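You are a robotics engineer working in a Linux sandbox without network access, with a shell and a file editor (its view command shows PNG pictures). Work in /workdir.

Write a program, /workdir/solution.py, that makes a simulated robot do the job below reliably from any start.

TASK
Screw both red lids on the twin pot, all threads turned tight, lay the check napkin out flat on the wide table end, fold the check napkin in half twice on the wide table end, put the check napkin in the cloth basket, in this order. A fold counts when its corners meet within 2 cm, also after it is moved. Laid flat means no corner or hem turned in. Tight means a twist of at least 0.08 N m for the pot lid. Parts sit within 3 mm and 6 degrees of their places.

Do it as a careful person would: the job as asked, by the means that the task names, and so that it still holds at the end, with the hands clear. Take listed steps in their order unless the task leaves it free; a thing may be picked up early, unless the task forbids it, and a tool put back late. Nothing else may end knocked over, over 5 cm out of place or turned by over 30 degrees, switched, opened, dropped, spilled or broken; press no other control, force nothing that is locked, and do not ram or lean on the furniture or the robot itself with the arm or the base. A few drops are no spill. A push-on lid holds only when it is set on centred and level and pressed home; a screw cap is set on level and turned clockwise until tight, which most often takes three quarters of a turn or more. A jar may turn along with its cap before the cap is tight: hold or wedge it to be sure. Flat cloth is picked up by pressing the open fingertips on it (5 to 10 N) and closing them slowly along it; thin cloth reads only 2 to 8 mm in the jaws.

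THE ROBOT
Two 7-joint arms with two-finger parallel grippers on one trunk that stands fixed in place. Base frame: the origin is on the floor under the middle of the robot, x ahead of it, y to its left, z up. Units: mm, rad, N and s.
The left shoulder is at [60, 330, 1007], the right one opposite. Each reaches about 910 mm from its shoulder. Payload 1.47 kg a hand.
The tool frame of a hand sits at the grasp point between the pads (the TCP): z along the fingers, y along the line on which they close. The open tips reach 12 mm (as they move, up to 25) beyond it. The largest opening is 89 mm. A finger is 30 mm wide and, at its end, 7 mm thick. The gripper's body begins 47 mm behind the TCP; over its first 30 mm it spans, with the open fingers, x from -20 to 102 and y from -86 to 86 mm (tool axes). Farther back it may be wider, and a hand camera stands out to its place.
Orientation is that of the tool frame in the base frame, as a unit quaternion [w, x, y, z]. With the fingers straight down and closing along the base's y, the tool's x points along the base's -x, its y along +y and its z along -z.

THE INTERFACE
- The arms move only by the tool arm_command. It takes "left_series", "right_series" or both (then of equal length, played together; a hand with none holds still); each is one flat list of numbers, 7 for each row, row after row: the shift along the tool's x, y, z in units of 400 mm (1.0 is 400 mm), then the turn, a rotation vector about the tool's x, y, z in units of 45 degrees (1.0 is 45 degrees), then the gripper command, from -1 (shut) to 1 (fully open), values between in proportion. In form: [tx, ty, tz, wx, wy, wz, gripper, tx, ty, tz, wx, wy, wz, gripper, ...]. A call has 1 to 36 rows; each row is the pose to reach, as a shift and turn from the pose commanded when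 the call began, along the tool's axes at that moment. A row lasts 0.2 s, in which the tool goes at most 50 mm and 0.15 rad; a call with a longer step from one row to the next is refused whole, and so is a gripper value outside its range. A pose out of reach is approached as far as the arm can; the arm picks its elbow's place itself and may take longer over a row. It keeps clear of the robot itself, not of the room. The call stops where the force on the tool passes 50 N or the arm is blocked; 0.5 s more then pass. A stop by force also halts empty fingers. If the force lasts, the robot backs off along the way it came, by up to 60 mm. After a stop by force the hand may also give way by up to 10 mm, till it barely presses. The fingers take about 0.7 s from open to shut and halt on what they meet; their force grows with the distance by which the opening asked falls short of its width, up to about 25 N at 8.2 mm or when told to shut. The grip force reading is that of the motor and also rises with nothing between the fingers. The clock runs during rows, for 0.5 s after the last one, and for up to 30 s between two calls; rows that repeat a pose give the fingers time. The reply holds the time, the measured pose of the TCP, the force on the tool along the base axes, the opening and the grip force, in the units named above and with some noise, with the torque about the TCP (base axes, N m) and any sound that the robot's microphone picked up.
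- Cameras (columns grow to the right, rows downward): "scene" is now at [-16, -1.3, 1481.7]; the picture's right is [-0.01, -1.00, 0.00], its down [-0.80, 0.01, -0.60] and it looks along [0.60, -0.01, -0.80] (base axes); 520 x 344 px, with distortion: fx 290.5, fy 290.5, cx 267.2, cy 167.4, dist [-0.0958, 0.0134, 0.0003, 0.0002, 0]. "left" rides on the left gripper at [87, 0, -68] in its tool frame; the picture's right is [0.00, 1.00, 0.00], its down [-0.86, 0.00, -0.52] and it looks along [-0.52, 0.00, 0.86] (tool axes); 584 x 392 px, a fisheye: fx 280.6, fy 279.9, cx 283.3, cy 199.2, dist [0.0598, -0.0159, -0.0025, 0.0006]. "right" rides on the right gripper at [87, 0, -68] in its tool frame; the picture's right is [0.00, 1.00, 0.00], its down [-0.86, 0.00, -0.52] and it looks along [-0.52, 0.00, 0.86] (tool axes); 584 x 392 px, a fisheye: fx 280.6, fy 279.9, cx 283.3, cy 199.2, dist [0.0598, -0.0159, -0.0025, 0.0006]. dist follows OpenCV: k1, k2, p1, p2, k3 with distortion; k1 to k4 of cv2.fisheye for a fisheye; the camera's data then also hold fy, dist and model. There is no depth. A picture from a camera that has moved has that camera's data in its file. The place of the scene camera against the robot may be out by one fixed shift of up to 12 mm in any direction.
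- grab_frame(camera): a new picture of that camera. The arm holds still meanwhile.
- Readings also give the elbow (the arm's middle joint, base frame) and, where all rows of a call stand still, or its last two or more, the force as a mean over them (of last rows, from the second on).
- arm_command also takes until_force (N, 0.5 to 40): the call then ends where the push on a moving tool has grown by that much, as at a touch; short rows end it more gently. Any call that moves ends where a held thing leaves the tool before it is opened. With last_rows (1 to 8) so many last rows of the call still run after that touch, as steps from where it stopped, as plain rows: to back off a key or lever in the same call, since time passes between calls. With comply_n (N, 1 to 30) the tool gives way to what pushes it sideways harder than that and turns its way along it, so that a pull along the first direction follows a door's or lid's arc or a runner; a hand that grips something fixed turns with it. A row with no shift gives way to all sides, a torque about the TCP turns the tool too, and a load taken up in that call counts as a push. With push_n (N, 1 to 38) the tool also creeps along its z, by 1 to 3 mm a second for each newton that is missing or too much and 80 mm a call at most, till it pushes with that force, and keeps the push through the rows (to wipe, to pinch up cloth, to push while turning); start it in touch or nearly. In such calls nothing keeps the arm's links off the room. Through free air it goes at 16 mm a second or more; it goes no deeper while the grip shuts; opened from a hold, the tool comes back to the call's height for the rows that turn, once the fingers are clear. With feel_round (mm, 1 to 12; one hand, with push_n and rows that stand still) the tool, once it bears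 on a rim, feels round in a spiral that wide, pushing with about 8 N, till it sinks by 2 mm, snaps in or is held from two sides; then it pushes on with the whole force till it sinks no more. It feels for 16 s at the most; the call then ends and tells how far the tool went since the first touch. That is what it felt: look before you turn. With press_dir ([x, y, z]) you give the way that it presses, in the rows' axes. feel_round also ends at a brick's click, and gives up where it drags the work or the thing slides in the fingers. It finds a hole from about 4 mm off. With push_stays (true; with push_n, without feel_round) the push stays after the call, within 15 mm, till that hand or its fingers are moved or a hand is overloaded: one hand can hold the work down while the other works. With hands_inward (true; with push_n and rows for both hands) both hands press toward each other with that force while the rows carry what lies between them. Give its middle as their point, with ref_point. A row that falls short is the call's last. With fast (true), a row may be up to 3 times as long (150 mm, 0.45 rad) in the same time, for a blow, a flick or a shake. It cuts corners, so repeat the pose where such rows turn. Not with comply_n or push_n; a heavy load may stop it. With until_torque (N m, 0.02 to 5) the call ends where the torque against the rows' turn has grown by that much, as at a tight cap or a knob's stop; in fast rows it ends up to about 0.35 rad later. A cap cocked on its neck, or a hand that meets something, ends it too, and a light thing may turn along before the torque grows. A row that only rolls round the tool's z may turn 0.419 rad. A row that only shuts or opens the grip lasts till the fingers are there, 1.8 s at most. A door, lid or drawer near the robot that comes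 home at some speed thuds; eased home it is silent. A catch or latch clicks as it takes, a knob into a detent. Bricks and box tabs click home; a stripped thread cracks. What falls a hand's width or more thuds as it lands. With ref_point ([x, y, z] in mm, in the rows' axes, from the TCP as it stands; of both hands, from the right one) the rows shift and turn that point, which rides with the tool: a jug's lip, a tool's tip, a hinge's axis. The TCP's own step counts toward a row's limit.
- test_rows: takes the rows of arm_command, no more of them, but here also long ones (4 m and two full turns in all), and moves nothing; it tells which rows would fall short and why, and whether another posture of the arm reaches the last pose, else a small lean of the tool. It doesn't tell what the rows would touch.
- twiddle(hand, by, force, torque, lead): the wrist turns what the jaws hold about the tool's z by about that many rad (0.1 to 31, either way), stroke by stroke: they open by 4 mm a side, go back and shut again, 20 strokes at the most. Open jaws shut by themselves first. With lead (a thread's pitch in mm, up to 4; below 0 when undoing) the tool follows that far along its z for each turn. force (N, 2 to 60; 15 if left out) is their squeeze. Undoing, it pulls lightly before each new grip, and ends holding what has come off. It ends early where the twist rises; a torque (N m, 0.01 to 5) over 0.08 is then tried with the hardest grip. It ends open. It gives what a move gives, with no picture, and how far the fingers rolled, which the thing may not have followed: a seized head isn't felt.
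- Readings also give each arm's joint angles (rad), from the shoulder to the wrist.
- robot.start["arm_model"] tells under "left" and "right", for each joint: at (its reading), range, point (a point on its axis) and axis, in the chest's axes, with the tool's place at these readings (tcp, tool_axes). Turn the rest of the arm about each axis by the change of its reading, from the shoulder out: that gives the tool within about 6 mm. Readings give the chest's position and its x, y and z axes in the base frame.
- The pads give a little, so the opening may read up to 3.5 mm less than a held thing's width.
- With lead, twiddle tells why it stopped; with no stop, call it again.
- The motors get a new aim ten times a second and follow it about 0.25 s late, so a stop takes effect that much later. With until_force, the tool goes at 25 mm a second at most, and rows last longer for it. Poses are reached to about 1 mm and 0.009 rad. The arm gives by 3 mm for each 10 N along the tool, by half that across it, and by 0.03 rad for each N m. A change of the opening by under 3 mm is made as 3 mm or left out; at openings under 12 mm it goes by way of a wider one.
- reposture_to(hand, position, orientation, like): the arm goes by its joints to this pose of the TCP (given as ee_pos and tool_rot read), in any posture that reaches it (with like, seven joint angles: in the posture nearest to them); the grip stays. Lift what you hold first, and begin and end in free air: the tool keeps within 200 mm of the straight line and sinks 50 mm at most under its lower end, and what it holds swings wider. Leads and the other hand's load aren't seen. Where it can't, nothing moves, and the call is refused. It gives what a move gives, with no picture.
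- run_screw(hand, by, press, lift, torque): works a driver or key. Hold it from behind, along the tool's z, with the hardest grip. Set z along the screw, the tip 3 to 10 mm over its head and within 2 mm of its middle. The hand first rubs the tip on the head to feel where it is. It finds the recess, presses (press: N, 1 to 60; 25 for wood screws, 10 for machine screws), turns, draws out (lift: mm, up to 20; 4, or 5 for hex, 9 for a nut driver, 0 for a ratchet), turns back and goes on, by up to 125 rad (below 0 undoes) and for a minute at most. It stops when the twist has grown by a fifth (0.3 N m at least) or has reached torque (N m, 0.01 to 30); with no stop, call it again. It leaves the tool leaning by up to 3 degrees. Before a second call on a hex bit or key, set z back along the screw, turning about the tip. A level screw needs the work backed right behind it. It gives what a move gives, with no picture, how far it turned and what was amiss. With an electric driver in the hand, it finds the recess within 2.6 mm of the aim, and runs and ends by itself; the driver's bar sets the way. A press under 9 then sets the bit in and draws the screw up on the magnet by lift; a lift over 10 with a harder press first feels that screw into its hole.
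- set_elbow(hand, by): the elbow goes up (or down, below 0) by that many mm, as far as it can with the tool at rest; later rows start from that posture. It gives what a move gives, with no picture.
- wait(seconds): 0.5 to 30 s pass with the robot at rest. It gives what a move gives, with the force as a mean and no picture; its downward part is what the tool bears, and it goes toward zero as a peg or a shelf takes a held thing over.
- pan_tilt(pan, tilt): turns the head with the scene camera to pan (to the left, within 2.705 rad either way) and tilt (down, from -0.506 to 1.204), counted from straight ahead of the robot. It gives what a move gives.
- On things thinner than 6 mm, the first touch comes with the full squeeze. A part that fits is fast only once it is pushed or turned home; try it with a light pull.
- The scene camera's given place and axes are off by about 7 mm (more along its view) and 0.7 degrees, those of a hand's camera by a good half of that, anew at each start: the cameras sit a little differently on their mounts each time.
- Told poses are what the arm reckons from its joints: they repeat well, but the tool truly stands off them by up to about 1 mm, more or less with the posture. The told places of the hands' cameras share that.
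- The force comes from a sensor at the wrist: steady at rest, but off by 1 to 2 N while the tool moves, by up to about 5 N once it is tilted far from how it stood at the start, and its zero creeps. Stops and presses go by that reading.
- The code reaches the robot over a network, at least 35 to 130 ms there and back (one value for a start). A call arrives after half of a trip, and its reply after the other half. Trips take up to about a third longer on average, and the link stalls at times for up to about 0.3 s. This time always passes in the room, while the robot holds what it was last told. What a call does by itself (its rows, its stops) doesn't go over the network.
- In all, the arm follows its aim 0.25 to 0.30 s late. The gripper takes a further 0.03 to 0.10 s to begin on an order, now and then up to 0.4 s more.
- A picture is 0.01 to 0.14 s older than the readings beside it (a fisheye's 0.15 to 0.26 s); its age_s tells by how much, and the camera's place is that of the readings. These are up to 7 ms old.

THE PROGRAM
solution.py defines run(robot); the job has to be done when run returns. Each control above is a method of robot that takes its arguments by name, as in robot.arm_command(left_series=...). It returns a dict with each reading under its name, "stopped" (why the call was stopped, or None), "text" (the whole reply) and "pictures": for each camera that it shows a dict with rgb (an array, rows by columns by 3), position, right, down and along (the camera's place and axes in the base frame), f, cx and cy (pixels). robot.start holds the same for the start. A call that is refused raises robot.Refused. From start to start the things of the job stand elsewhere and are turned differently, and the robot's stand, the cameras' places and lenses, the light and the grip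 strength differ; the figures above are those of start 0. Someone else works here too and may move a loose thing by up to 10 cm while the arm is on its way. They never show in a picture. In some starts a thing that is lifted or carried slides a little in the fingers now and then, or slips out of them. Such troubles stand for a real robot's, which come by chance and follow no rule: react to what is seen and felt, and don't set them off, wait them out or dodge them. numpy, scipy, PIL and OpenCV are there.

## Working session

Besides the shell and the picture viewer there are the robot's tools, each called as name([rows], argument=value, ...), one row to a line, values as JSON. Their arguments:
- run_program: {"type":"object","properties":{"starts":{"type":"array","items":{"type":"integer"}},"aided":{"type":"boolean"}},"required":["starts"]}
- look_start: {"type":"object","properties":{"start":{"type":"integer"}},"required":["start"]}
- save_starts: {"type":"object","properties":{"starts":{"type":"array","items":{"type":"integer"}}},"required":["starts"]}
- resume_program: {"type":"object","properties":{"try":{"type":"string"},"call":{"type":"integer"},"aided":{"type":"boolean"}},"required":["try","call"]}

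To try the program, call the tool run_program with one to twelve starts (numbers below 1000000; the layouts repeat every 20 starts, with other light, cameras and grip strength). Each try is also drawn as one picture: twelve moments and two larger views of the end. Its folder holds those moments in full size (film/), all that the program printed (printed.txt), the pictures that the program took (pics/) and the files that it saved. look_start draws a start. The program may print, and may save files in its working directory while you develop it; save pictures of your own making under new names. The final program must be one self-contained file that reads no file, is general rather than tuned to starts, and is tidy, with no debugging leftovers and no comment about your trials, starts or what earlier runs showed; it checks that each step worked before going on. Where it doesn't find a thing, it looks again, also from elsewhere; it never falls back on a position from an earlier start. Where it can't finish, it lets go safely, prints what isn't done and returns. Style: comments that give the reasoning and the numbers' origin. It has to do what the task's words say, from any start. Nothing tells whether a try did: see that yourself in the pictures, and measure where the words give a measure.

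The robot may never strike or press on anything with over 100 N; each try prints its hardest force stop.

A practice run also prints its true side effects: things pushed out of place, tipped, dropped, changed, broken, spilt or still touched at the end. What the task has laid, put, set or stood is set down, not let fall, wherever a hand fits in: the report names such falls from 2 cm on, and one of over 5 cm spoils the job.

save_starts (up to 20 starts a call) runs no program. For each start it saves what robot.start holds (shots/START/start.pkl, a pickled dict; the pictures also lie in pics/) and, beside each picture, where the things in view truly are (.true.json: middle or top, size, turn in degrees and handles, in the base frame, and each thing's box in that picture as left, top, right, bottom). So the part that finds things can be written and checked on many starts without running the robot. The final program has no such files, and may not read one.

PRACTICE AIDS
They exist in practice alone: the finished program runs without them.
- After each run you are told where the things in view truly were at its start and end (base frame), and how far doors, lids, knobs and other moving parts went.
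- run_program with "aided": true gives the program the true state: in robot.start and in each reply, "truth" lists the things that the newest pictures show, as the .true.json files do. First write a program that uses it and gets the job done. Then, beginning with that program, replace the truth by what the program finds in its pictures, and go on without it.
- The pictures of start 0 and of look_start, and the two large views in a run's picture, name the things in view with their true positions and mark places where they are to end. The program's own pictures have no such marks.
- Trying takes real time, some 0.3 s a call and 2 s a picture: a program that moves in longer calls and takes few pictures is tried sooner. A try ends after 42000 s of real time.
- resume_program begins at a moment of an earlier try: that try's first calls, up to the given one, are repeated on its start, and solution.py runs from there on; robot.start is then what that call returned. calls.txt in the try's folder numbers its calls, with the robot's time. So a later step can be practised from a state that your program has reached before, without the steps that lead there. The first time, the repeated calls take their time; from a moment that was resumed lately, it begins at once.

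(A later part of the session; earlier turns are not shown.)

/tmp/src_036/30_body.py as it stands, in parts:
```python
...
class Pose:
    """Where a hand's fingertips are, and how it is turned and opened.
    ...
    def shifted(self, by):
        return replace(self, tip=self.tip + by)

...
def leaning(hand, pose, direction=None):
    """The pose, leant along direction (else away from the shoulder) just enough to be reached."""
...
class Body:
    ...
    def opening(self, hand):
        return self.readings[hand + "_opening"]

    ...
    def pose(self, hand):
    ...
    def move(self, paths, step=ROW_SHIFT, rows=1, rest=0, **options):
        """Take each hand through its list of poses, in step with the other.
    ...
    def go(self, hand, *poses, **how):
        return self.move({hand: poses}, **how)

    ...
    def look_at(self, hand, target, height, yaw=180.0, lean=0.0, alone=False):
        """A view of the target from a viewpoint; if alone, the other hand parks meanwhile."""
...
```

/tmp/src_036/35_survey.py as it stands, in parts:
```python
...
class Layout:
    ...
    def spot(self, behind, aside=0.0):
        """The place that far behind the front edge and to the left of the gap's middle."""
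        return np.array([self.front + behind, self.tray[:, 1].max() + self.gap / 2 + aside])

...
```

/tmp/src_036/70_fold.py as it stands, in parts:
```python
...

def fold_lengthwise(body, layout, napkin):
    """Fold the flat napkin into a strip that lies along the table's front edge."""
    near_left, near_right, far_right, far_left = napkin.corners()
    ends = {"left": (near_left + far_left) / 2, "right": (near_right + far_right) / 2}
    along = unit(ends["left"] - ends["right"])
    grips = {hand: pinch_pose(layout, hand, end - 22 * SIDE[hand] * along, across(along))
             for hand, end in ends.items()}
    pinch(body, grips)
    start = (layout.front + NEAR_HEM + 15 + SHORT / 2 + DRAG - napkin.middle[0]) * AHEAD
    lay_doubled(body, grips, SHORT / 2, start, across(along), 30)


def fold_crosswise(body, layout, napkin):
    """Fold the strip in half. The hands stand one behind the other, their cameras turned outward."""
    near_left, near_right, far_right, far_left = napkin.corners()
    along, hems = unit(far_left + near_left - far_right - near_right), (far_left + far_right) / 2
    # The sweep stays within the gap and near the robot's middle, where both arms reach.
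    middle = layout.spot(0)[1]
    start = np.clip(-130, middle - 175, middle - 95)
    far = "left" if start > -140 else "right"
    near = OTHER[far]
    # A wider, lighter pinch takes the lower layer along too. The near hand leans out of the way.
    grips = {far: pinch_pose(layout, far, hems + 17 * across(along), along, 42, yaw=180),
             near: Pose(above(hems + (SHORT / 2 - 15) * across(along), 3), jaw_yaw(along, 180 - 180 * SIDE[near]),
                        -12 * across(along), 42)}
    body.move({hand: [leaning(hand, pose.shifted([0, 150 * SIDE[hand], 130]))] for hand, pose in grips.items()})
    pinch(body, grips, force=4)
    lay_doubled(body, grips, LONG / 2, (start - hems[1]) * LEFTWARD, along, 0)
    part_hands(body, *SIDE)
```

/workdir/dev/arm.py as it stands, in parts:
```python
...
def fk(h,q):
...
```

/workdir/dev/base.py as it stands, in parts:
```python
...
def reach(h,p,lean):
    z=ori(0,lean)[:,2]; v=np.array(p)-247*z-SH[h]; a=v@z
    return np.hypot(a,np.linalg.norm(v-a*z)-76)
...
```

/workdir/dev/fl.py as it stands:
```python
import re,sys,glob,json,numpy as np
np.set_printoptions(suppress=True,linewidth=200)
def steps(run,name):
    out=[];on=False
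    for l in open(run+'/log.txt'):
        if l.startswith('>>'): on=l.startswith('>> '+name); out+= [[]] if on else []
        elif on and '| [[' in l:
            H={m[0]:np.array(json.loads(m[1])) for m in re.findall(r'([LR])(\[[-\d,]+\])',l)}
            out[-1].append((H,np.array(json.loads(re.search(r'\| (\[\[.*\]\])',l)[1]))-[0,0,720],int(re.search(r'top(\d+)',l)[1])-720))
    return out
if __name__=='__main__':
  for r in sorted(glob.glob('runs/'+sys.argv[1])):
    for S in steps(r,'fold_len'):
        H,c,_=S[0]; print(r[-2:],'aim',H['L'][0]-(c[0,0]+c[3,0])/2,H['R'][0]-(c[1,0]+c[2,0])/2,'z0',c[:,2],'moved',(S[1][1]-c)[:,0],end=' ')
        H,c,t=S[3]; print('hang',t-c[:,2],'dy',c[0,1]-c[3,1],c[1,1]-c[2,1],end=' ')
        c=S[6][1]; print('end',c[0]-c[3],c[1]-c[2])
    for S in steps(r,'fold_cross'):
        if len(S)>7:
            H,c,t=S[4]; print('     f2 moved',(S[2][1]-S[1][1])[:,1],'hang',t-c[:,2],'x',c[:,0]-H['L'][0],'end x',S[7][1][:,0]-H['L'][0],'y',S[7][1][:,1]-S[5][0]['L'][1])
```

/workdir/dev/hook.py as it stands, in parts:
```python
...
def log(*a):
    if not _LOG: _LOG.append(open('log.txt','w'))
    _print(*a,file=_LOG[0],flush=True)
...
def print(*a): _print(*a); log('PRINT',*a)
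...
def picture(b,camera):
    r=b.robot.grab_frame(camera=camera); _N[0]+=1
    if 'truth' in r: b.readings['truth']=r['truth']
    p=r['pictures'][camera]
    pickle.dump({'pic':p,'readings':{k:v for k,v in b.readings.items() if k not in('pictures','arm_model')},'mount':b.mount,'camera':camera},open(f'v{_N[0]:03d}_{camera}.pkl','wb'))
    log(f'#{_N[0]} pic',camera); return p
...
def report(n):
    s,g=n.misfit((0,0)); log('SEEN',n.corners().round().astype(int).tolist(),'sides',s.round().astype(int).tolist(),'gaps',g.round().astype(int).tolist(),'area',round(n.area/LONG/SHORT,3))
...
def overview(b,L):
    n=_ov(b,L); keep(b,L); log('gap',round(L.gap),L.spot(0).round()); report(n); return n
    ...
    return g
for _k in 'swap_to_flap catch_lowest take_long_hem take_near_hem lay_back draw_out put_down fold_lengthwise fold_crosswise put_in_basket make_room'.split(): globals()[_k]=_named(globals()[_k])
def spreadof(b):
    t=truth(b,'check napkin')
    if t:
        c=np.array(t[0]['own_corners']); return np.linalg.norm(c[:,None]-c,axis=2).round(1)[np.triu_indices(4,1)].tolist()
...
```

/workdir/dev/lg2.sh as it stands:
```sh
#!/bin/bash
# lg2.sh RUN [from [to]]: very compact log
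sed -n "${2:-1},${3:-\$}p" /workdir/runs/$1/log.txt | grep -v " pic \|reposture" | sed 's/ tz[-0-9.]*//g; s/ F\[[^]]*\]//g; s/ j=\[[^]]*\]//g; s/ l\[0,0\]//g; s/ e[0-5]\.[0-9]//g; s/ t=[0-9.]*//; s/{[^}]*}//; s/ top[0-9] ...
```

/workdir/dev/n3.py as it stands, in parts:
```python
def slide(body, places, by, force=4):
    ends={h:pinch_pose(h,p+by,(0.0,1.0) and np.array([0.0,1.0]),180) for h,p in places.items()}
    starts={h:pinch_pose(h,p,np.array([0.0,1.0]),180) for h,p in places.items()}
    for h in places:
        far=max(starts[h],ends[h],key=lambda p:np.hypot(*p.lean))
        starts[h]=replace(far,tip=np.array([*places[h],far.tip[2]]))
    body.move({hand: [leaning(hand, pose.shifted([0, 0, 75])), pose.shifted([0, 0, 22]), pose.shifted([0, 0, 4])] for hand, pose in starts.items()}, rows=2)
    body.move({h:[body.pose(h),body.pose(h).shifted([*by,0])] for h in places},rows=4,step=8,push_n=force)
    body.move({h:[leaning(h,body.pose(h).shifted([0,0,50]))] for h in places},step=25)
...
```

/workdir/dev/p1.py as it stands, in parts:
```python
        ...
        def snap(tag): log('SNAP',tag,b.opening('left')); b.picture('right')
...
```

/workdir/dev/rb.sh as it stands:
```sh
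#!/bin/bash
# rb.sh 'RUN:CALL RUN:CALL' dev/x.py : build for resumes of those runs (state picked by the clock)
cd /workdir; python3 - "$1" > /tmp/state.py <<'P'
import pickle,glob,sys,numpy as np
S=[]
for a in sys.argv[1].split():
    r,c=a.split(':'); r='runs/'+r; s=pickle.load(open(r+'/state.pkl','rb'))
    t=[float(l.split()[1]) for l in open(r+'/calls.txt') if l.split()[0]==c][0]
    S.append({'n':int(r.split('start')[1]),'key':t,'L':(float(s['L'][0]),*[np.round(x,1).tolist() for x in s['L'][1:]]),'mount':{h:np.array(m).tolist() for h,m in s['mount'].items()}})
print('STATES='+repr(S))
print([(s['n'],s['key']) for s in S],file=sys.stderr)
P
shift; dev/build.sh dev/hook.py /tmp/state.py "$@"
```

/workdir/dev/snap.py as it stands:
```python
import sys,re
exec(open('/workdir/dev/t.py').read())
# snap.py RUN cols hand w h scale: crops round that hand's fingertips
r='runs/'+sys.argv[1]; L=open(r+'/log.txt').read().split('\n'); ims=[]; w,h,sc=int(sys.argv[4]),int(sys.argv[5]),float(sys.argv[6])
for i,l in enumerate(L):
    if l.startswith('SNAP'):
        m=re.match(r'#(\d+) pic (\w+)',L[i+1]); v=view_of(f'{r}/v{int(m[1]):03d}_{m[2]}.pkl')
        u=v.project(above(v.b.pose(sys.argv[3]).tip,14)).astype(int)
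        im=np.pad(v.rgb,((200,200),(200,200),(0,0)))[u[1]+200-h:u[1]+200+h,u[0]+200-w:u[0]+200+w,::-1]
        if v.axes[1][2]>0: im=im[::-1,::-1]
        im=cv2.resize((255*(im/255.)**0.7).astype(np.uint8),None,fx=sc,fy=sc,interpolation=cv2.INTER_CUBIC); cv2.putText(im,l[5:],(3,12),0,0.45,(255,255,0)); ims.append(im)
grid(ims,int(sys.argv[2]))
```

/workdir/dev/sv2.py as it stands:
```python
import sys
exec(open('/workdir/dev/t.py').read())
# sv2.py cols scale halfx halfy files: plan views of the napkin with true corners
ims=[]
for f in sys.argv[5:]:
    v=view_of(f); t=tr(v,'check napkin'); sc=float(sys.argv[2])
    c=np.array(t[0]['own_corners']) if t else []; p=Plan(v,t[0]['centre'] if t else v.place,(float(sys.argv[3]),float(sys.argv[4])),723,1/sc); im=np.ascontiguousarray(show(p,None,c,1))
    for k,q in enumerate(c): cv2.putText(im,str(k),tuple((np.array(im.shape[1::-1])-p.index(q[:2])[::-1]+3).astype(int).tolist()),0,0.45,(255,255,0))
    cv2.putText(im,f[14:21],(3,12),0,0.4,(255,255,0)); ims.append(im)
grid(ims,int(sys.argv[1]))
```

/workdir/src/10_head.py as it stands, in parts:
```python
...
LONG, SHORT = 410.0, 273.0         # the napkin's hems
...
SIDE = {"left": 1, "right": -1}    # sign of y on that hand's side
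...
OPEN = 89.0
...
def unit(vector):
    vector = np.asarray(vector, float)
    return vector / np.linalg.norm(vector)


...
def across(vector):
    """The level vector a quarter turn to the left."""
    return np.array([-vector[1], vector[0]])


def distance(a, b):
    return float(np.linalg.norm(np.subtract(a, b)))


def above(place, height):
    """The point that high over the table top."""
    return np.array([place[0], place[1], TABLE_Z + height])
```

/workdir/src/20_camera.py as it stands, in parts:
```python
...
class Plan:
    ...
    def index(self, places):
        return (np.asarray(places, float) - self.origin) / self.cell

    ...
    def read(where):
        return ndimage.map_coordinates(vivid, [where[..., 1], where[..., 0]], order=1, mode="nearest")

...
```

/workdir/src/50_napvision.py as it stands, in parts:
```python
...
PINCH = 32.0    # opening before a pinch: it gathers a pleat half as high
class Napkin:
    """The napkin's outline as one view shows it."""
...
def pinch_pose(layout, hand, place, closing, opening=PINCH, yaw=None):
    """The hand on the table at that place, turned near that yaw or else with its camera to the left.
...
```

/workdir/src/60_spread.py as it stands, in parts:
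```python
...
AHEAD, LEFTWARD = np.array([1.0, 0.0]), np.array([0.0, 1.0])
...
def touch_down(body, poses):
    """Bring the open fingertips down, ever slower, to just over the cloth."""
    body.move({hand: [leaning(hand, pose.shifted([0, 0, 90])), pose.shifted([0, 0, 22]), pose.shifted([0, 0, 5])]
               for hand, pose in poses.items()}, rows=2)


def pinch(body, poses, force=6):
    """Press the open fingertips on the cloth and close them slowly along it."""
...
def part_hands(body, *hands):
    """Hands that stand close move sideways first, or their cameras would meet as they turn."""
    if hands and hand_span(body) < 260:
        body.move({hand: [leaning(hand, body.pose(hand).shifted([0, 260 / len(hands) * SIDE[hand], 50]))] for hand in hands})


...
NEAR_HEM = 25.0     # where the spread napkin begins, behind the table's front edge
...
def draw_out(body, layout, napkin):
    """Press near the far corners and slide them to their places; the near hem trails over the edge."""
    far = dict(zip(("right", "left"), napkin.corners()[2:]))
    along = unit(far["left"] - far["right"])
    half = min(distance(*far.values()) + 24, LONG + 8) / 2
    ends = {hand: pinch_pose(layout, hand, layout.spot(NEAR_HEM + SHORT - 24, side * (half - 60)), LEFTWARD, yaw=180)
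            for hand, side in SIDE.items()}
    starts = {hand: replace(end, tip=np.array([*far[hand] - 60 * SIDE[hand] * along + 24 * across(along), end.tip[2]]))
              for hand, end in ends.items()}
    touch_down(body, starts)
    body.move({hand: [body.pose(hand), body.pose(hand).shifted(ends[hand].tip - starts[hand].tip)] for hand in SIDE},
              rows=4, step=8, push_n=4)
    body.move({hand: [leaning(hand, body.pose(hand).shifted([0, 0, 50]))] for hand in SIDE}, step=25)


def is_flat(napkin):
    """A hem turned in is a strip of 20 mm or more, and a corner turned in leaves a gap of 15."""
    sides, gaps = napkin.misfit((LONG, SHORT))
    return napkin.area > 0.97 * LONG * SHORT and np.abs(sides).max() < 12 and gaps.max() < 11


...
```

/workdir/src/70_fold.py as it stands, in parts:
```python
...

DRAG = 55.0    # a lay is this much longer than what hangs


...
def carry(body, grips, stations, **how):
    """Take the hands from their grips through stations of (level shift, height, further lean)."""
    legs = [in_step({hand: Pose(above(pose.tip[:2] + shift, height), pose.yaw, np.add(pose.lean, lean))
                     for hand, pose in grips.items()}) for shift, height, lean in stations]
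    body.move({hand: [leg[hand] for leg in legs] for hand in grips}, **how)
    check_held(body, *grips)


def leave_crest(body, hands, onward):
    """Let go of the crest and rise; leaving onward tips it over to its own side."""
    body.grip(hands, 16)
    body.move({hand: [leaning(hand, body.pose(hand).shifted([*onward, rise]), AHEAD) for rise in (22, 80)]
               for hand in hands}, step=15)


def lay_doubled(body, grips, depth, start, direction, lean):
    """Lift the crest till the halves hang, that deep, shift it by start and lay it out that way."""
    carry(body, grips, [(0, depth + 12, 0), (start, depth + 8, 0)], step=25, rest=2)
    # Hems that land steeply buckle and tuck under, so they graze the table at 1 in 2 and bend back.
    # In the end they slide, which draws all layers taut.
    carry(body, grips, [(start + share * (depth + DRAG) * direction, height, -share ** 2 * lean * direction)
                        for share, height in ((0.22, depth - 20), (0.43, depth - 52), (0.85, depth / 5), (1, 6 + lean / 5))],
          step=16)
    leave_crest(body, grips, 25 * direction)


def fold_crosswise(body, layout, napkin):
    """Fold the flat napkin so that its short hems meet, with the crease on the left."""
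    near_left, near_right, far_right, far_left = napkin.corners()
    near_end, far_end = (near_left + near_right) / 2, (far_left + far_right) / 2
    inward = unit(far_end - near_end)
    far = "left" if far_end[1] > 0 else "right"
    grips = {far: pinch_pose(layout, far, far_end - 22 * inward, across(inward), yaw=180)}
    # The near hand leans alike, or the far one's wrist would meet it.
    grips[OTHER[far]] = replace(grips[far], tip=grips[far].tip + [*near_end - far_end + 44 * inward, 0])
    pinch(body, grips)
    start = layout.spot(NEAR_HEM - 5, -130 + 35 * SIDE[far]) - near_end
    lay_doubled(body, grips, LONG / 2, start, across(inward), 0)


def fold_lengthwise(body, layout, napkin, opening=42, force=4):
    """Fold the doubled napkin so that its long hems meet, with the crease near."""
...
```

View /tmp/m.png

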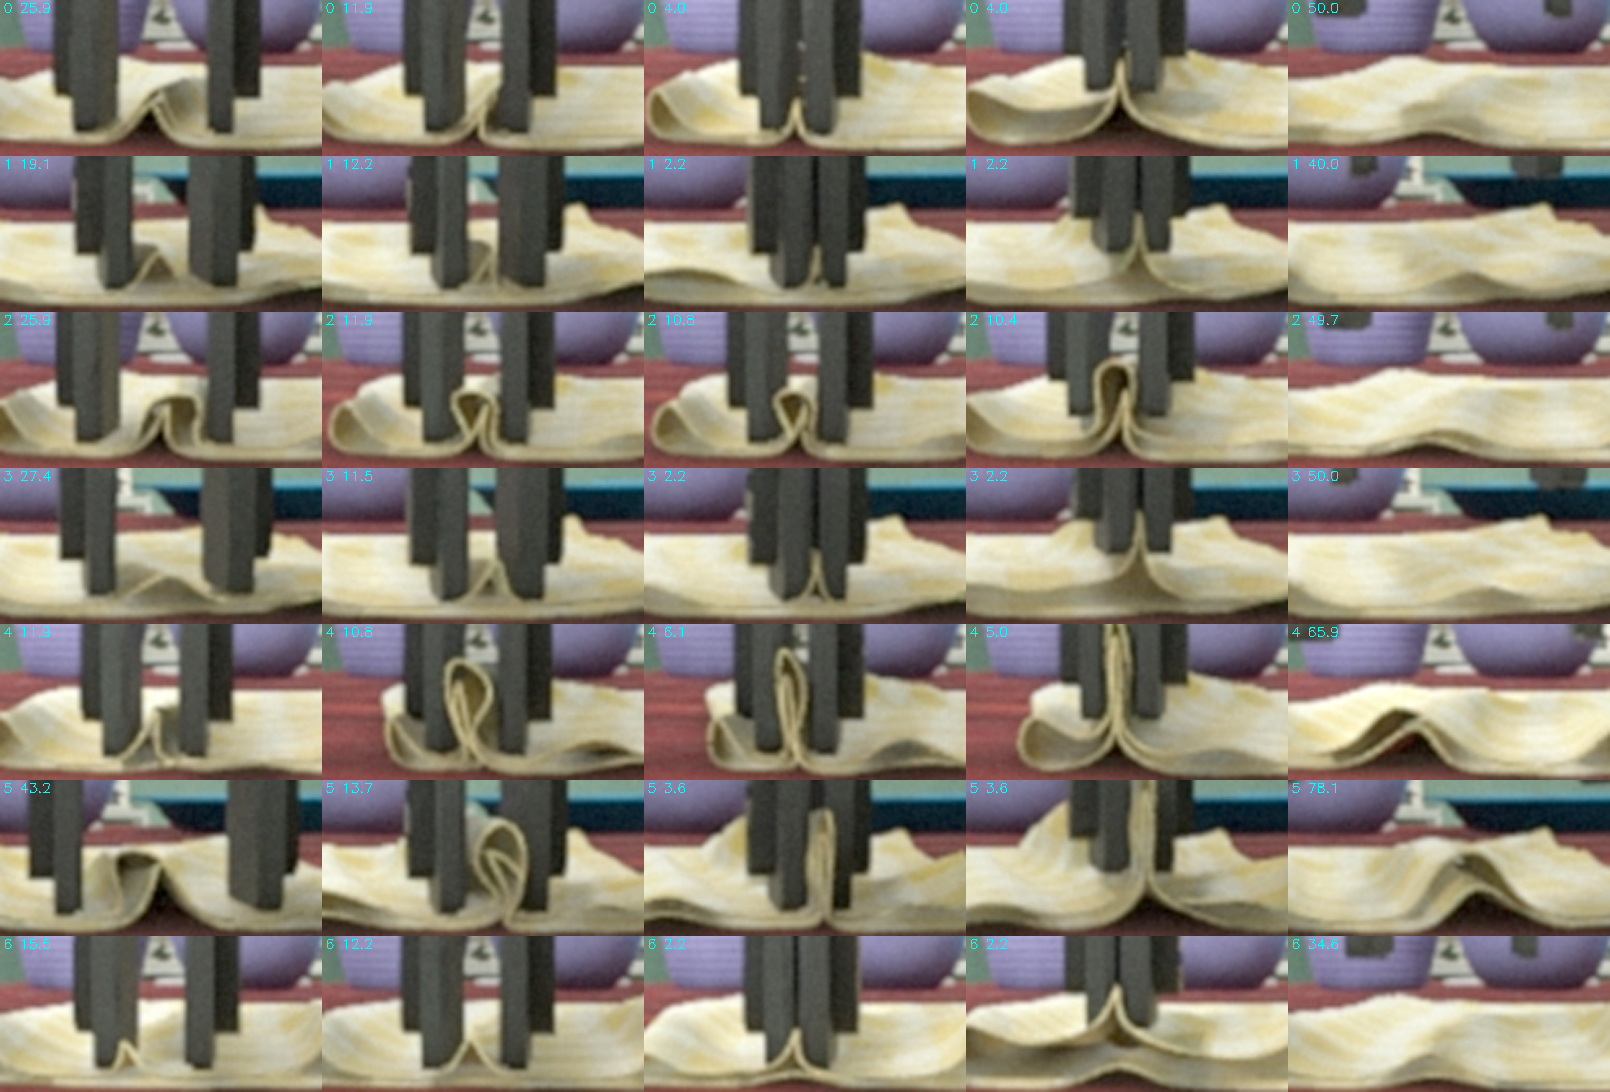

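```bash
cd /workdir
cat > /tmp/b.py <<'E'
exec(open('/workdir/dev/arm.py').read())
import re
for s in (23,45):
    on=False;k=0
    for l in open(f'/workdir/runs/038_start{s}/log.txt'):
        if l.startswith('>>'): on='fold_cross' in l
        J=re.findall(r'([LR])(\[.*?\]) (y\d+ l\S+).*?j=(\[[^]]*\])',l)
        if on and len(J)==2:
            k+=1
            if k==3:
              for a,t,y,q in J:
                p,T=fk({'L':'left','R':'right'}[a],json.loads(q)); print(s,a,t,y,q,'tcp',(p[7]-[0,0,720]).round(),'wrist',(p[4]-[0,0,720]).round(),'fore',(p[8]-[0,0,720]).round())
E
python3 /tmp/b.py; for s in 33 23 45 42 31 20; do echo $s $(grep -B3 ">> fold_cross" runs/038_start$s/log.txt | grep -o "fold1.*") $(awk '/>> fold_cross/{print n; exit} /pic/{n=$1}' runs/038_start$s/log.txt); done; python3 dev/fl.py '038*'
```

```text
23 L [658,51,2] y181 l[0,0] [0.5,0.9,-0.0,1.3,0.0,0.9,0.4] tcp [649.   8.  46.] wrist [573.  50. 289.] fore [330. 182. 491.]
23 R [555,49,4] y362 l[12,0] [0.4,0.7,0.3,1.7,-0.6,0.6,-2.1] tcp [579.  49.  63.] wrist [478. -24. 289.] fore [ 314. -202.  531.]
45 L [533,74,2] y179 l[0,0] [0.6,0.6,-0.1,2.0,0.1,0.6,0.4] tcp [511.  83.  -4.] wrist [454. 108. 247.] fore [292. 182. 539.]
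45 R [430,77,4] y359 l[12,0] [1.0,0.5,-0.1,2.1,-0.2,0.4,-2.0] tcp [405.  87.  34.] wrist [324.   9. 266.] fore [ 204. -122.  559.]
33 fold1 [404.2, 415.1, 12.0, 12.1, 396.0, 407.0] #55
23 fold1 [410.0, 425.1, 29.1, 19.3, 391.7, 406.2] #55
45 fold1 [414.0, 423.1, 18.3, 10.3, 396.0, 405.0] #68
42 fold1 [409.1, 409.0, 3.3, 8.1, 412.2, 412.0] #89
31 fold1 [316.3, 407.0, 5.1, 92.2, 311.2, 402.0] #60
20 fold1 [404.1, 414.0, 2.2, 12.7, 403.1, 413.0] #65
20 aim 1.0 6.0 z0 [1 8 2 3] moved [ 17  20 -10 -13] hang [133 138 118 133] dy 1 10 end [-2  1  0] [ 5 10 -6]
     f2 moved [ -9   9  16 -16] hang [225 225 207 206] x [-80 -69   5   2] end x [-81 -92  -5  -8] y [-196 -208 -187 -153]
23 aim 11.5 10.0 z0 [ 1 10  1  1] moved [ 34  16 -12  -8] hang [133 151 127 112] dy 23 18 end [22 19  0] [11 15 -5]
     f2 moved [-16  10  17 -15] hang [227 227 207 192] x [ -84 -125  -21  -31] end x [-100 -149  -20  -44] y [-190 -224 -191 -150]
31 aim 6.5 7.0 z0 [1 4 1 1] moved [19 22 -9 -7] hang [131 129 127 127] dy 5 66 end [ 0  5 -1] [-14  91   4]
     f2 moved [-15  15  15 -23] hang [213 212 209 194] x [ 3 -5 11 21] end x [-2 -5 22 17] y [-186 -193 -184 -161]
33 aim 8.0 9.5 z0 [1 5 1 1] moved [25 21 -8 -4] hang [132 136 129 129] dy 11 4 end [-9  8  0] [ 5 11  0]
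     f2 moved [-14  11  16 -19] hang [212 212 206 191] x [ -1 -12   4  19] end x [-1 -1 15 23] y [-187 -193 -192 -160]
41 aim 5.0 -0.5 z0 [ 1 10  1  1] moved [ 19  17 -13 -12] hang [137 132 134 133] dy 4 11 end [ 1  2 -1] [-6  9  4]
42 aim 3.0 2.5 z0 [1 5 1 1] moved [ 20  14 -12  -9] hang [136 137 134 134] dy -2 2 end [-1 -3  1] [-7  0  4]
     f2 moved [-18  20  23 -19] hang [211 209 197 208] x [ 6 -5 13  1] end x [  1 -10  12   3] y [-183 -188 -177 -179]
45 aim 7.0 4.0 z0 [1 6 4 1] moved [ 19  18 -13  -8] hang [137 138 137 132] dy 18 13 end [ 3 18 -1] [ 0  9 -5]
     f2 moved [-20  17  18 -20] hang [228 226 210 191] x [-33 -44  10   7] end x [-49 -59  12   5] y [-211 -209 -191 -153]
```

```bash
cd /workdir; python3 - <<'E'
import sys,glob,re,json,numpy as np
np.set_printoptions(suppress=True,linewidth=200)
for s in (45,23,42,20):
    r=f'runs/038_start{s}'; L=open(r+'/log.txt').read().split('\n')
    end=[i for i,l in enumerate(L) if l.startswith('>> fold_len')][0]; beg=[i for i,l in enumerate(L[:end]) if l.startswith('>> swap')][-1]-3
    print(s); last=None
    for l in L[beg:end]:
        if l.startswith(('>>','HANG')): print('  ',l)
        if '| [[' in l:
            c=np.array(json.loads(re.search(r'\| (\[\[.*\]\])',l)[1])); d=np.linalg.norm(c[:,None]-c,axis=2)
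            t=[int(d[i,j]) for i,j in ((0,2),(1,3),(0,1),(2,3),(0,3),(1,2))]
            if t!=last and max(t[:2])>430: print('     diag',t[:2],'long',t[2:4],'short',t[4:],'z',(c[:,2]-720).tolist(),re.findall(r'F(\[[^]]*\])',l) if 'until' in l else '')
            last=t
E
```

```text
45
     diag [520, 183] long [400, 391] short [266, 232] z [433, 244, 405, 228] ['[0.0,-0.6,-0.3]', '[-0.8,1.5,-0.1]']
   HANG 490  l:c0@41 r:c2@9
   >> swap_to_flap
     diag [440, 209] long [387, 380] short [236, 235] z [52, 12, 25, 9] 
     diag [448, 205] long [386, 378] short [235, 230] z [51, 11, 32, 9] 
     diag [468, 205] long [386, 390] short [235, 234] z [51, 11, 17, 9] 
     diag [469, 205] long [387, 390] short [235, 234] z [51, 11, 17, 9] 
     diag [469, 206] long [388, 390] short [235, 233] z [51, 9, 17, 9] 
     diag [472, 214] long [390, 387] short [235, 213] z [51, 1, 18, 9] 
     diag [472, 214] long [391, 387] short [235, 215] z [51, 2, 18, 9] 
     diag [477, 418] long [385, 376] short [253, 222] z [327, 282, 60, 74] 
     diag [491, 438] long [409, 389] short [253, 224] z [326, 282, 58, 73] ['[0.0,0.6,0.1]', '[-0.6,0.4,-0.2]']
   HANG 367  l:c0@41 r:c1@22
   >> lay_back
     diag [488, 432] long [403, 390] short [253, 220] z [311, 265, 45, 61] 
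     diag [480, 446] long [403, 404] short [219, 242] z [54, 7, 3, 1] 
     diag [483, 442] long [381, 404] short [257, 235] z [-35, -41, 4, 1] 
     diag [483, 446] long [380, 404] short [257, 243] z [-35, -41, 4, 1] 
     diag [483, 446] long [380, 404] short [257, 242] z [-35, -41, 4, 1] 
   >> draw_out
     diag [482, 446] long [380, 403] short [257, 242] z [-35, -41, 5, 1] 
     diag [497, 469] long [401, 402] short [264, 274] z [1, 6, 8, 1] 
     diag [499, 470] long [401, 402] short [266, 276] z [1, 6, 4, 1] 
23
     diag [440, 201] long [373, 313] short [229, 154] z [400, 301, 395, 244] ['[0.2,-1.6,0.0]', '[-0.2,1.7,-0.1]']
   HANG 448  l:c0@11 r:c2@23
   >> swap_to_flap
     diag [490, 198] long [369, 392] short [233, 210] z [18, 13, 17, 9] 
     diag [490, 197] long [369, 393] short [233, 215] z [18, 9, 17, 9] 
     diag [464, 375] long [354, 395] short [203, 189] z [292, 260, 80, 91] 
     diag [479, 396] long [386, 401] short [205, 187] z [293, 259, 77, 89] ['[0.0,-1.7,0.2]', '[0.2,1.6,-0.7]']
   HANG 357  l:c0@10 r:c1@40
   >> lay_back
     diag [478, 393] long [380, 401] short [208, 186] z [278, 242, 62, 71] 
     diag [476, 426] long [382, 408] short [198, 246] z [19, -12, 1, 1] 
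     diag [466, 445] long [373, 408] short [229, 244] z [-64, -40, 1, 1] 
     diag [468, 445] long [373, 408] short [232, 243] z [-63, -40, 1, 1] 
     diag [468, 445] long [373, 408] short [233, 243] z [-62, -40, 1, 1] 
   >> draw_out
     diag [469, 445] long [373, 408] short [233, 244] z [-62, -40, 1, 1] 
     diag [497, 469] long [400, 403] short [264, 274] z [1, 10, 1, 1] 
     diag [497, 471] long [400, 404] short [267, 272] z [1, 10, 1, 1] 
42
     diag [231, 439] long [391, 377] short [233, 203] z [203, 416, 240, 407] 
     diag [203, 488] long [385, 384] short [225, 216] z [236, 414, 247, 407] ['[-0.5,-1.2,0.0]', '[-0.1,0.9,0.0]']
   HANG 471  l:c3@20 r:c1@15
   >> swap_to_flap
     diag [399, 447] long [374, 365] short [220, 202] z [281, 308, 110, 61] 
     diag [427, 460] long [399, 384] short [225, 203] z [285, 308, 110, 61] ['[-0.3,-1.2,0.0]', '[-0.2,1.0,0.0]']
   HANG 379  l:c0@22 r:c1@14
   >> lay_back
     diag [435, 455] long [394, 392] short [223, 202] z [268, 292, 94, 45] 
     diag [452, 459] long [395, 409] short [238, 194] z [10, 35, 1, 1] 
     diag [448, 459] long [394, 408] short [237, 191] z [-41, 4, 1, 1] 
     diag [446, 461] long [389, 407] short [236, 201] z [-41, -50, 1, 1] 
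     diag [446, 459] long [389, 407] short [236, 198] z [-41, -49, 1, 1] 
   >> draw_out
     diag [461, 458] long [389, 409] short [236, 220] z [-41, -50, 1, 1] 
     diag [487, 492] long [400, 413] short [275, 271] z [1, 5, 1, 1] 
     diag [487, 490] long [400, 412] short [274, 271] z [1, 5, 1, 1] 
20
     diag [433, 174] long [393, 304] short [265, 172] z [420, 250, 401, 228] 
     diag [443, 168] long [394, 311] short [266, 183] z [422, 233, 389, 224] ['[0.1,-2.3,-0.2]', '[-0.3,1.9,0.3]']
   HANG 440  l:c0@28 r:c2@22
   >> swap_to_flap
     diag [474, 433] long [382, 395] short [258, 216] z [298, 283, 74, 41] 
     diag [496, 449] long [415, 402] short [260, 218] z [303, 283, 66, 45] ['[-0.1,-0.8,-0.1]', '[-0.2,0.6,0.3]']
   HANG 387  l:c0@25 r:c1@23
   >> lay_back
     diag [494, 446] long [410, 404] short [258, 217] z [300, 267, 50, 43] 
     diag [481, 460] long [408, 409] short [233, 238] z [41, 8, 3, 1] 
     diag [487, 457] long [402, 409] short [251, 233] z [-32, -42, 3, 1] 
     diag [485, 459] long [402, 409] short [247, 238] z [-34, -42, 3, 1] 
   >> draw_out
     diag [495, 479] long [400, 412] short [266, 274] z [1, 8, 4, 2] 
     diag [495, 480] long [400, 413] short [268, 272] z [1, 8, 2, 3] 
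```

```bash
cd /workdir; awk '/>> fold_cross/{f=1} f' runs/038_start41/log.txt | sed -n 6,9p | sed 's/|.*//' | cut -c1-620; for s in 23 45 20; do awk '/>> fold_cross/{f=1} f' runs/038_start$s/log.txt | sed -n 6,7p | grep -o "[LR]\[[^]]*\] y[0-9]* l[^ ]*\|j=[^ ]*" | tr '\n' ' '; echo; done
```

```text
#119 reposture REFUSED it found no way there; nothing moved
#120 t=326.9 reposture left [1.29, 1.674, -2.372, 1.002, 1.979, 1.836, -2.67] [1.379, 1.384, -1.744, 1.119, 1.211, 1.588, -2.143] stopped (right hand): the force on the tool passed its limit at 59 N (the readings are from after the stop); the commanded pose is now the measured one
#121 t=326.9 R[668,-153,213] y183 l[9,2] e58.5 op0.0 F[1.3,-1.8,-2.0] tz0.05 j=[-0.5,0.7,1.1,1.5,-0.7,1.1,0.6] L[614,-54,197] y46 l[15,12] e166.0 op1.6 F[0.8,1.1,-1.5] tz0.0 j=[1.4,1.4,-1.7,1.1,1.2,1.6,-2.1]   the arm fell short  
PRINT SETBACK the arm fell short
L[656,-131,213] y181 l[22,0] j=[0.7,0.8,0.0,1.0,-0.3,1.1,0.9] R[553,-133,213] y361 l[34,0] j=[0.1,-0.1,0.3,2.4,-0.6,0.4,-2.2] L[651,130,6] y181 l[0,0] j=[0.2,0.8,0.1,1.5,-0.1,0.8,0.4] R[547,128,9] y361 l[12,0] j=[0.6,0.9,0.3,1.5,-0.6,0.7,-2.0] 
L[534,-106,213] y179 l[0,0] j=[0.7,0.6,-0.0,1.2,0.0,1.3,0.7] R[427,-104,214] y359 l[12,0] j=[0.9,-0.3,-0.3,2.4,-0.3,0.9,-2.3] L[537,153,5] y179 l[0,0] j=[0.5,0.5,-0.1,2.1,0.1,0.6,0.3] R[433,156,6] y359 l[12,0] j=[1.1,0.7,-0.1,1.8,-0.2,0.6,-2.0] 
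L[530,-131,213] y180 l[0,0] j=[0.9,0.7,-0.3,1.0,0.2,1.4,0.7] R[426,-129,212] y360 l[12,0] j=[0.8,-0.3,-0.2,2.4,-0.2,0.8,-2.4] L[531,130,6] y180 l[0,0] j=[0.7,0.5,-0.3,2.1,0.3,0.6,0.2] R[427,131,10] y360 l[12,0] j=[1.0,0.6,-0.1,1.9,-0.3,0.5,-2.0] 
```

```bash
cd /workdir; cp src/70_fold.py /tmp/70_k1.py; python3 - <<'E'
s=open('/workdir/src/70_fold.py').read()
i=s.index('def fold_crosswise')
s=s[:i]+'''def fold_lengthwise(body, layout, napkin):
    """Fold the flat napkin into a strip that lies along the table's front edge."""
    near_left, near_right, far_right, far_left = napkin.corners()
    ends = {"left": (near_left + far_left) / 2, "right": (near_right + far_right) / 2}
    along = unit(ends["left"] - ends["right"])
    grips = {hand: pinch_pose(layout, hand, end - 22 * SIDE[hand] * along, across(along))
             for hand, end in ends.items()}
    pinch(body, grips)
    depth = (SHORT - PINCH) / 2
    start = (layout.front + NEAR_HEM + PINCH / 2 + depth + DRAG - napkin.middle[0]) * AHEAD
    lay_doubled(body, grips, depth, start, across(along), 15)


def fold_crosswise(body, layout, napkin):
    """Fold the strip in half. The hands stand one behind the other, their cameras turned outward."""
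    near_left, near_right, far_right, far_left = napkin.corners()
    along, hems = unit(far_left + near_left - far_right - near_right), (far_left + far_right) / 2
    far = pinch_pose(layout, "left", hems + 17 * across(along), along, WIDE_PINCH, yaw=180)
    # The near hand leans out of the far one's way, and so touches with its fingers' near corners.
    lean = np.subtract(far.lean, 10 * across(along))
    near = Pose(above(hems + (SHORT / 2 - 20) * across(along), 15 * np.sin(np.radians(np.hypot(*lean)))),
                far.yaw + 180, lean, WIDE_PINCH)
    grips = {"left": far, "right": near}
    body.move({hand: [leaning(hand, pose.shifted([0, 150 * SIDE[hand], 130]))] for hand, pose in grips.items()})
    pinch(body, grips, force=5)
    # The sweep stays within the gap and near the robot's middle, where both arms reach.
    middle = layout.spot(0)[1]
    start = np.clip(-130, middle - 175, middle - 50)
    lay_doubled(body, grips, (LONG - WIDE_PINCH) / 2, (start - hems[1]) * LEFTWARD, along, 0)
    part_hands(body, *SIDE)
'''
s=s.replace('''DRAG = 55.0    # a lay is this much longer than what hangs
''','''DRAG = 60.0          # a lay is this much longer than what hangs
WIDE_PINCH = 72.0    # a lower layer lags some 8 mm behind the upper one, so a low crest would miss it
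''')
s=s.replace('''    carry(body, grips, [(0, depth + 12, 0), (start, depth + 8, 0)], step=25, rest=2)''','''    carry(body, grips, [(0, depth + 24, 0), (start, depth + 20, 0)], step=25, rest=2)''')
s=s.replace("((0.22, depth - 20), (0.43, depth - 52),","((0.22, depth - 10), (0.43, depth - 42),")
s=s.replace('''    body.move({hand: [leaning(hand, body.pose(hand).shifted([*onward, rise]), AHEAD) for rise in (22, 80)]''','''    body.move({hand: [leaning(hand, body.pose(hand).shifted([*onward, rise]), AHEAD) for rise in (np.hypot(*onward), 80)]''')
s=s.replace("leave_crest(body, grips, 25 * direction)","leave_crest(body, grips, (10 + grips[\"left\"].opening / 2) * direction)")
open('/workdir/src/70_fold.py','w').write(s)
s=open('/workdir/src/60_spread.py').read()
s=s.replace('''def is_flat(napkin):''','''def slide(body, starts, shifts):
    """Press the fingertips on the cloth and slide it over the table, which has less friction."""
    touch_down(body, starts)
    body.move({hand: [body.pose(hand), body.pose(hand).shifted([*shifts[hand], 0])] for hand in starts},
              rows=4, step=8, push_n=4)
    body.move({hand: [leaning(hand, body.pose(hand).shifted([0, 0, 50]))] for hand in starts}, step=25)


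def skew(napkin):
    """By how much the diagonal from the near left corner is the longer one."""
    near_left, near_right, far_right, far_left = napkin.corners()
    return distance(near_left, far_right) - distance(near_right, far_left)


def square_up(body, layout, napkin):
    """Stretch the shorter diagonal: the weave keeps some of the skew from hanging by the other."""
    corners = napkin.corners()
    ends = {"left": corners[3], "right": corners[1]} if skew(napkin) > 0 else {"left": corners[0], "right": corners[2]}
    along = unit(ends["left"] - ends["right"])
    starts = {hand: pinch_pose(layout, hand, end - 24 * SIDE[hand] * np.sign(along), LEFTWARD, 14, yaw=180)
              for hand, end in ends.items()}
    slide(body, starts, {hand: side * (4 + 0.4 * abs(skew(napkin))) * along for hand, side in SIDE.items()})


def is_flat(napkin):''')
old=s[s.index("    touch_down(body, starts)\n    body.move({hand: [body.pose(hand), body.pose(hand).shifted(ends"):s.index("def slide(")]
s=s.replace(old,"    slide(body, starts, {hand: (ends[hand].tip - starts[hand].tip)[:2] for hand in SIDE})\n\n\n")
open('/workdir/src/60_spread.py','w').write(s)
s=open('/workdir/dev/hook.py').read()
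s=s.replace("put_in_basket make_room'","put_in_basket make_room square_up'")
open('/workdir/dev/hook.py','w').write(s)
E
cat > dev/k2.py <<'E'
def side_look(b,L,c,h=330,yaw=90):
    v=b.look_at('right',above(c,0),h,yaw=yaw,lean=12,alone=True); n=Napkin(v,c,(220,280)); report(n); return n
def run(robot):
    b,L=start(robot)
    def snap(tag): log('SNAP',tag,b.opening('left')); b.picture('right')
    try:
        n=overview(b,L)
        for k in range(2):
            print('skew',round(skew(n)),spreadof(b))
            if abs(skew(n))>8: square_up(b,L,n); n=overview(b,L)
        print('skew',round(skew(n)),spreadof(b))
        n.corners=lambda c=n.corners()-[5,0]:c
        fold_lengthwise(b,L,n); n=overview(b,L); print('fold1',spreadof(b))
        n.corners=lambda c=n.corners()-[5,0]:c
        fold_crosswise(b,L,n); n=side_look(b,L,L.spot(100,20),260,180); print('fold2',spreadof(b))
        c=n.corners(); crest=(c[0]+c[3])/2; on=unit(c[0]+c[3]-c[1]-c[2])
        view=Pose(above((c[0,0]-65,crest[1]-20),58),360,(60,0),OPEN)
        b.go('right',Pose(above((470,-60),180),300,(20,0),OPEN),view,rest=2)
        g=pinch_pose(L,'left',crest-11*on,on,34,yaw=180).shifted([0,0,6])
        touch_down(b,{'left':g}); snap(0)
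        b.go('left',b.pose('left'),replace(b.pose('left'),opening=0),rows=4,push_n=2); snap(1); print('grip',spreadof(b))
        b.go('left',b.pose('left').shifted([0,20,40]),rows=4); snap(2); print('lift',spreadof(b))
    except Setback as e: print('SETBACK',e)
    print(b.readings['clock'],round(_time.time()-_T0))
E
dev/rb.sh '038_start23:45' dev/k2.py
```

```text
[(23, 117.8)]
```

resume_program(try="038_start23", call=45, aided=true)

```text
start 23: the program ran to its end; ended at 217 s after 34 calls; force stops 0; side effects: cover cloth is still touched; picture: runs/042_start23/film.png
truly, at the start (base frame, mm): twin pot middle [687.0, -292.0, 759.0], turned -94.0 degrees; pot lid middle [586.0, -240.0, 731.0], turned -94.0 degrees; pot lid middle [579.0, -330.0, 731.0], turned -94.0 degrees; check napkin middle [681.0, 21.0, 739.0], its own corners [[618.0, 74.0, 724.0], [660.0, -60.0, 731.0], [633.0, -90.0, 738.0], [725.0, 94.0, 721.0]], 30% lying open; wide table end top [665.0, 0.0, 720.0], turned 90.0 degrees; cloth basket top [609.0, 397.0, 724.0], turned -94.0 degrees; cloth basket middle [609.0, 397.0, 737.0], turned -94.0 degrees; dish cloth middle [581.0, -601.0, 723.0], its own corners [[644.0, -657.0, 721.0], [645.0, -650.0, 723.0], [642.0, -650.0, 724.0], [639.0, -655.0, 725.0]], 27% lying open; food container middle [760.0, -590.0, 746.0], turned 94.0 degrees
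truly, at the end (base frame, mm): twin pot middle [687.0, -292.0, 759.0], turned -94.0 degrees; pot lid middle [586.0, -240.0, 731.0], turned -94.0 degrees; pot lid middle [579.0, -330.0, 731.0], turned -94.0 degrees; check napkin middle [582.0, 60.0, 730.0], its own corners [[613.0, -59.0, 721.0], [614.0, -57.0, 722.0], [667.0, -20.0, 721.0], [647.0, -30.0, 728.0]], 27% lying open; wide table end top [665.0, 0.0, 720.0], turned 90.0 degrees; cloth basket top [609.0, 397.0, 724.0], turned -94.0 degrees; cloth basket middle [609.0, 397.0, 737.0], turned -94.0 degrees; bearing bridge middle [746.0, 53.0, 439.0], turned -90.0 degrees; mill drawer middle [805.0, 50.0, 451.0], turned 0.0 degrees; wide bowl middle [1012.0, 124.0, 761.0], turned 90.0 degrees; cap nut middle [752.0, -45.0, 439.0], turned -90.0 degrees; pastry brush middle [795.0, 540.0, 726.0], turned -94.0 degrees; small enamel tray middle [785.0, -15.0, 431.0], turned -90.0 degrees; pot tray middle [632.0, -288.0, 726.0], turned -94.0 degrees
skew 18 [400.1, 497.1, 267.4, 272.7, 471.1, 404.0]
skew -3 [410.2, 497.5, 276.1, 274.4, 493.7, 414.1]
skew -3 [410.2, 497.5, 276.1, 274.4, 493.7, 414.1]
fold1 [416.1, 416.1, 4.1, 1.4, 412.1, 412.1]
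fold2 [6.3, 61.3, 44.5, 62.4, 47.1, 21.9]
grip [1.4, 63.3, 44.6, 62.4, 43.7, 21.8]
lift [2.4, 66.6, 45.2, 64.6, 43.1, 23.4]
216.8 671
```

```bash
cd /workdir; dev/lg2.sh 042_start23 4; ls runs/042_start23/*.pkl; python3 dev/snap.py 042_start23 3 left 90 45 2.8; cp /tmp/m.png /tmp/m1.png; python3 dev/sv2.py 4 1.0 160 230 $(ls runs/042_start23/v*.pkl | head -4); python3 -c "
import cv2,numpy as np
a,b=cv2.imread('/tmp/m.png'),cv2.imread('/tmp/m1.png'); W=max(a.shape[1],b.shape[1])
cv2.imwrite('/tmp/m.png',np.vstack([np.pad(i,((0,0),(0,W-i.shape[1]),(0,0))) for i in (a,b)]))"
```

```text
gap 472 [484. 36.]
SEEN [[505, 247], [506, -155], [779, -172], [779, 243]] sides [402, 274, 415, 274] gaps [2, 1, 8, 7] area 1.002
PRINT skew 18 [400.1, 497.1, 267.4, 272.7, 471.1, 404.0]
>> square_up
#3 L[755,219,6] y180 l[2,0] op13.3 R[529,-130,5] y180 op14.0 | [[499,248,721],[496,-152,730],[768,-170,721],[770,240,721]] o0.98
#4 L[761,226,2] y180 l[2,0] op13.3 R[524,-138,2] y180 op14.0 | [[501,253,721],[493,-159,732],[767,-169,721],[779,247,721]] o1.0
#5 L[761,228,49] y180 l[2,0] op13.3 R[522,-139,48] y180 op14.0 | [[501,253,721],[492,-157,731],[766,-168,721],[777,246,721]] o0.99
#6 R[549,36,303] y180 l[20,0] op88.9 L[350,440,241] y180 op88.9 
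gap 472 [484. 36.]
SEEN [[509, 254], [499, -159], [772, -168], [785, 251]] sides [413, 273, 419, 275] gaps [2, 0, 4, 6] area 1.025
PRINT skew -3 [410.2, 497.5, 276.1, 274.4, 493.7, 414.1]
PRINT skew -3 [410.2, 497.5, 276.1, 274.4, 493.7, 414.1]
>> fold_lengthwise
#8 L[642,231,5] y268 op32.0 R[631,-142,5] y269 op32.0 
#9 L[643,230,1] y268 l[1,0] op2.2 R[632,-141,0] y269 op2.2 | [[519,255,721],[510,-159,731],[753,-168,721],[767,246,721]] o0.9
#10 L[643,231,6] y268 op2.2 R[630,-141,4] y269 op2.2 | [[519,255,721],[507,-157,730],[752,-168,721],[765,245,721]] o0.9
#11 L[706,230,140] y268 op2.2 R[696,-142,141] y269 op2.2 | [[705,250,735],[680,-161,736],[688,-166,740],[710,245,737]] o0.1
#12 L[525,235,10] y269 l[15,0] op2.2 R[515,-137,9] y268 l[15,0] op2.2 | [[648,254,721],[638,-162,721],[637,-163,723],[648,250,721]] o0.5
#13 L[525,235,10] y269 l[14,0] op15.8 R[515,-136,9] y269 l[15,0] op15.8 | [[647,254,721],[638,-162,721],[637,-162,723],[648,250,721]] o0.51
#14 L[498,236,89] y269 l[15,0] op15.8 R[488,-135,89] y268 l[15,0] op15.8 | [[647,254,721],[638,-162,721],[637,-162,722],[648,250,721]] o0.51
#15 R[548,37,303] y180 l[20,0] op88.9 L[350,440,240] y180 op88.9 
gap 472 [484. 36.]
SEEN [[518, 255], [506, -158], [645, -164], [657, 258]] sides [413, 139, 421, 140] gaps [1, 5, 5, 8] area 0.521
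PRINT fold1 [416.1, 416.1, 4.1, 1.4, 412.1, 412.1]
>> fold_crosswise
#17 L[629,197,129] y178 op70.9 R[531,-100,133] y358 l[10,0] op73.4 
#18 L[629,48,6] y178 op70.9 R[530,49,7] y359 l[10,0] op73.4 
#19 L[630,47,2] y179 op10.1 R[533,51,4] y359 l[10,0] op6.1 | [[648,221,721],[635,-132,721],[634,-132,723],[648,217,721]] o0.43
#20 L[628,48,5] y179 op10.1 R[531,50,7] y359 l[10,0] op3.2 | [[645,220,721],[635,-132,721],[634,-132,723],[645,217,721]] o0.43
#21 L[629,-130,189] y178 l[16,0] op9.4 R[530,-126,189] y358 l[26,-1] op3.2 | [[617,-108,725],[621,-113,729],[632,-112,735],[648,-111,744]] o0.06
#22 L[635,100,7] y178 op9.7 R[537,103,7] y358 l[10,0] op3.2 | [[610,-86,721],[612,-92,721],[633,-83,721],[643,-54,729]] o0.24
#23 L[635,100,6] y178 op15.5 R[537,103,7] y358 l[10,0] op16.6 | [[610,-87,721],[612,-92,721],[633,-84,721],[644,-56,728]] o0.25
#24 L[636,146,86] y178 op15.5 R[538,149,88] y358 l[10,0] op16.6 | [[610,-86,721],[612,-92,721],[665,-59,721],[644,-58,727]] o0.29
#25 L[637,276,137] y178 op15.5 R[539,19,138] y358 l[10,0] op16.6 
#26 R[551,56,150] y180 l[12,0] op88.9 L[350,440,239] y180 op88.9 
SEEN [[517, 112], [503, -85], [666, -70], [660, 165]] sides [198, 164, 236, 153] gaps [1, 9, 11, 20] area 0.306
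PRINT fold2 [6.3, 61.3, 44.5, 62.4, 47.1, 21.9]
#28 R[452,119,58] y360 l[60,0] op88.9 
#29 L[587,128,11] y179 op34.6 
SNAP 0 34.6
#31 L[587,127,3] y179 e8.2 op10.1 | [[610,-86,721],[611,-86,722],[664,-52,721],[644,-58,728]] o0.28
SNAP 1 10.1
PRINT grip [1.4, 63.3, 44.6, 62.4, 43.7, 21.8]
#33 L[587,147,42] y179 op9.7 | [[613,-59,721],[614,-57,722],[667,-20,721],[647,-30,728]] o0.27
SNAP 2 9.7
PRINT lift [2.4, 66.6, 45.2, 64.6, 43.1, 23.4]
PRINT 216.8 671
runs/042_start23/state.pkl
runs/042_start23/v002_right.pkl
runs/042_start23/v007_right.pkl
runs/042_start23/v016_right.pkl
runs/042_start23/v027_right.pkl
runs/042_start23/v030_right.pkl
runs/042_start23/v032_right.pkl
runs/042_start23/v034_right.pkl
```

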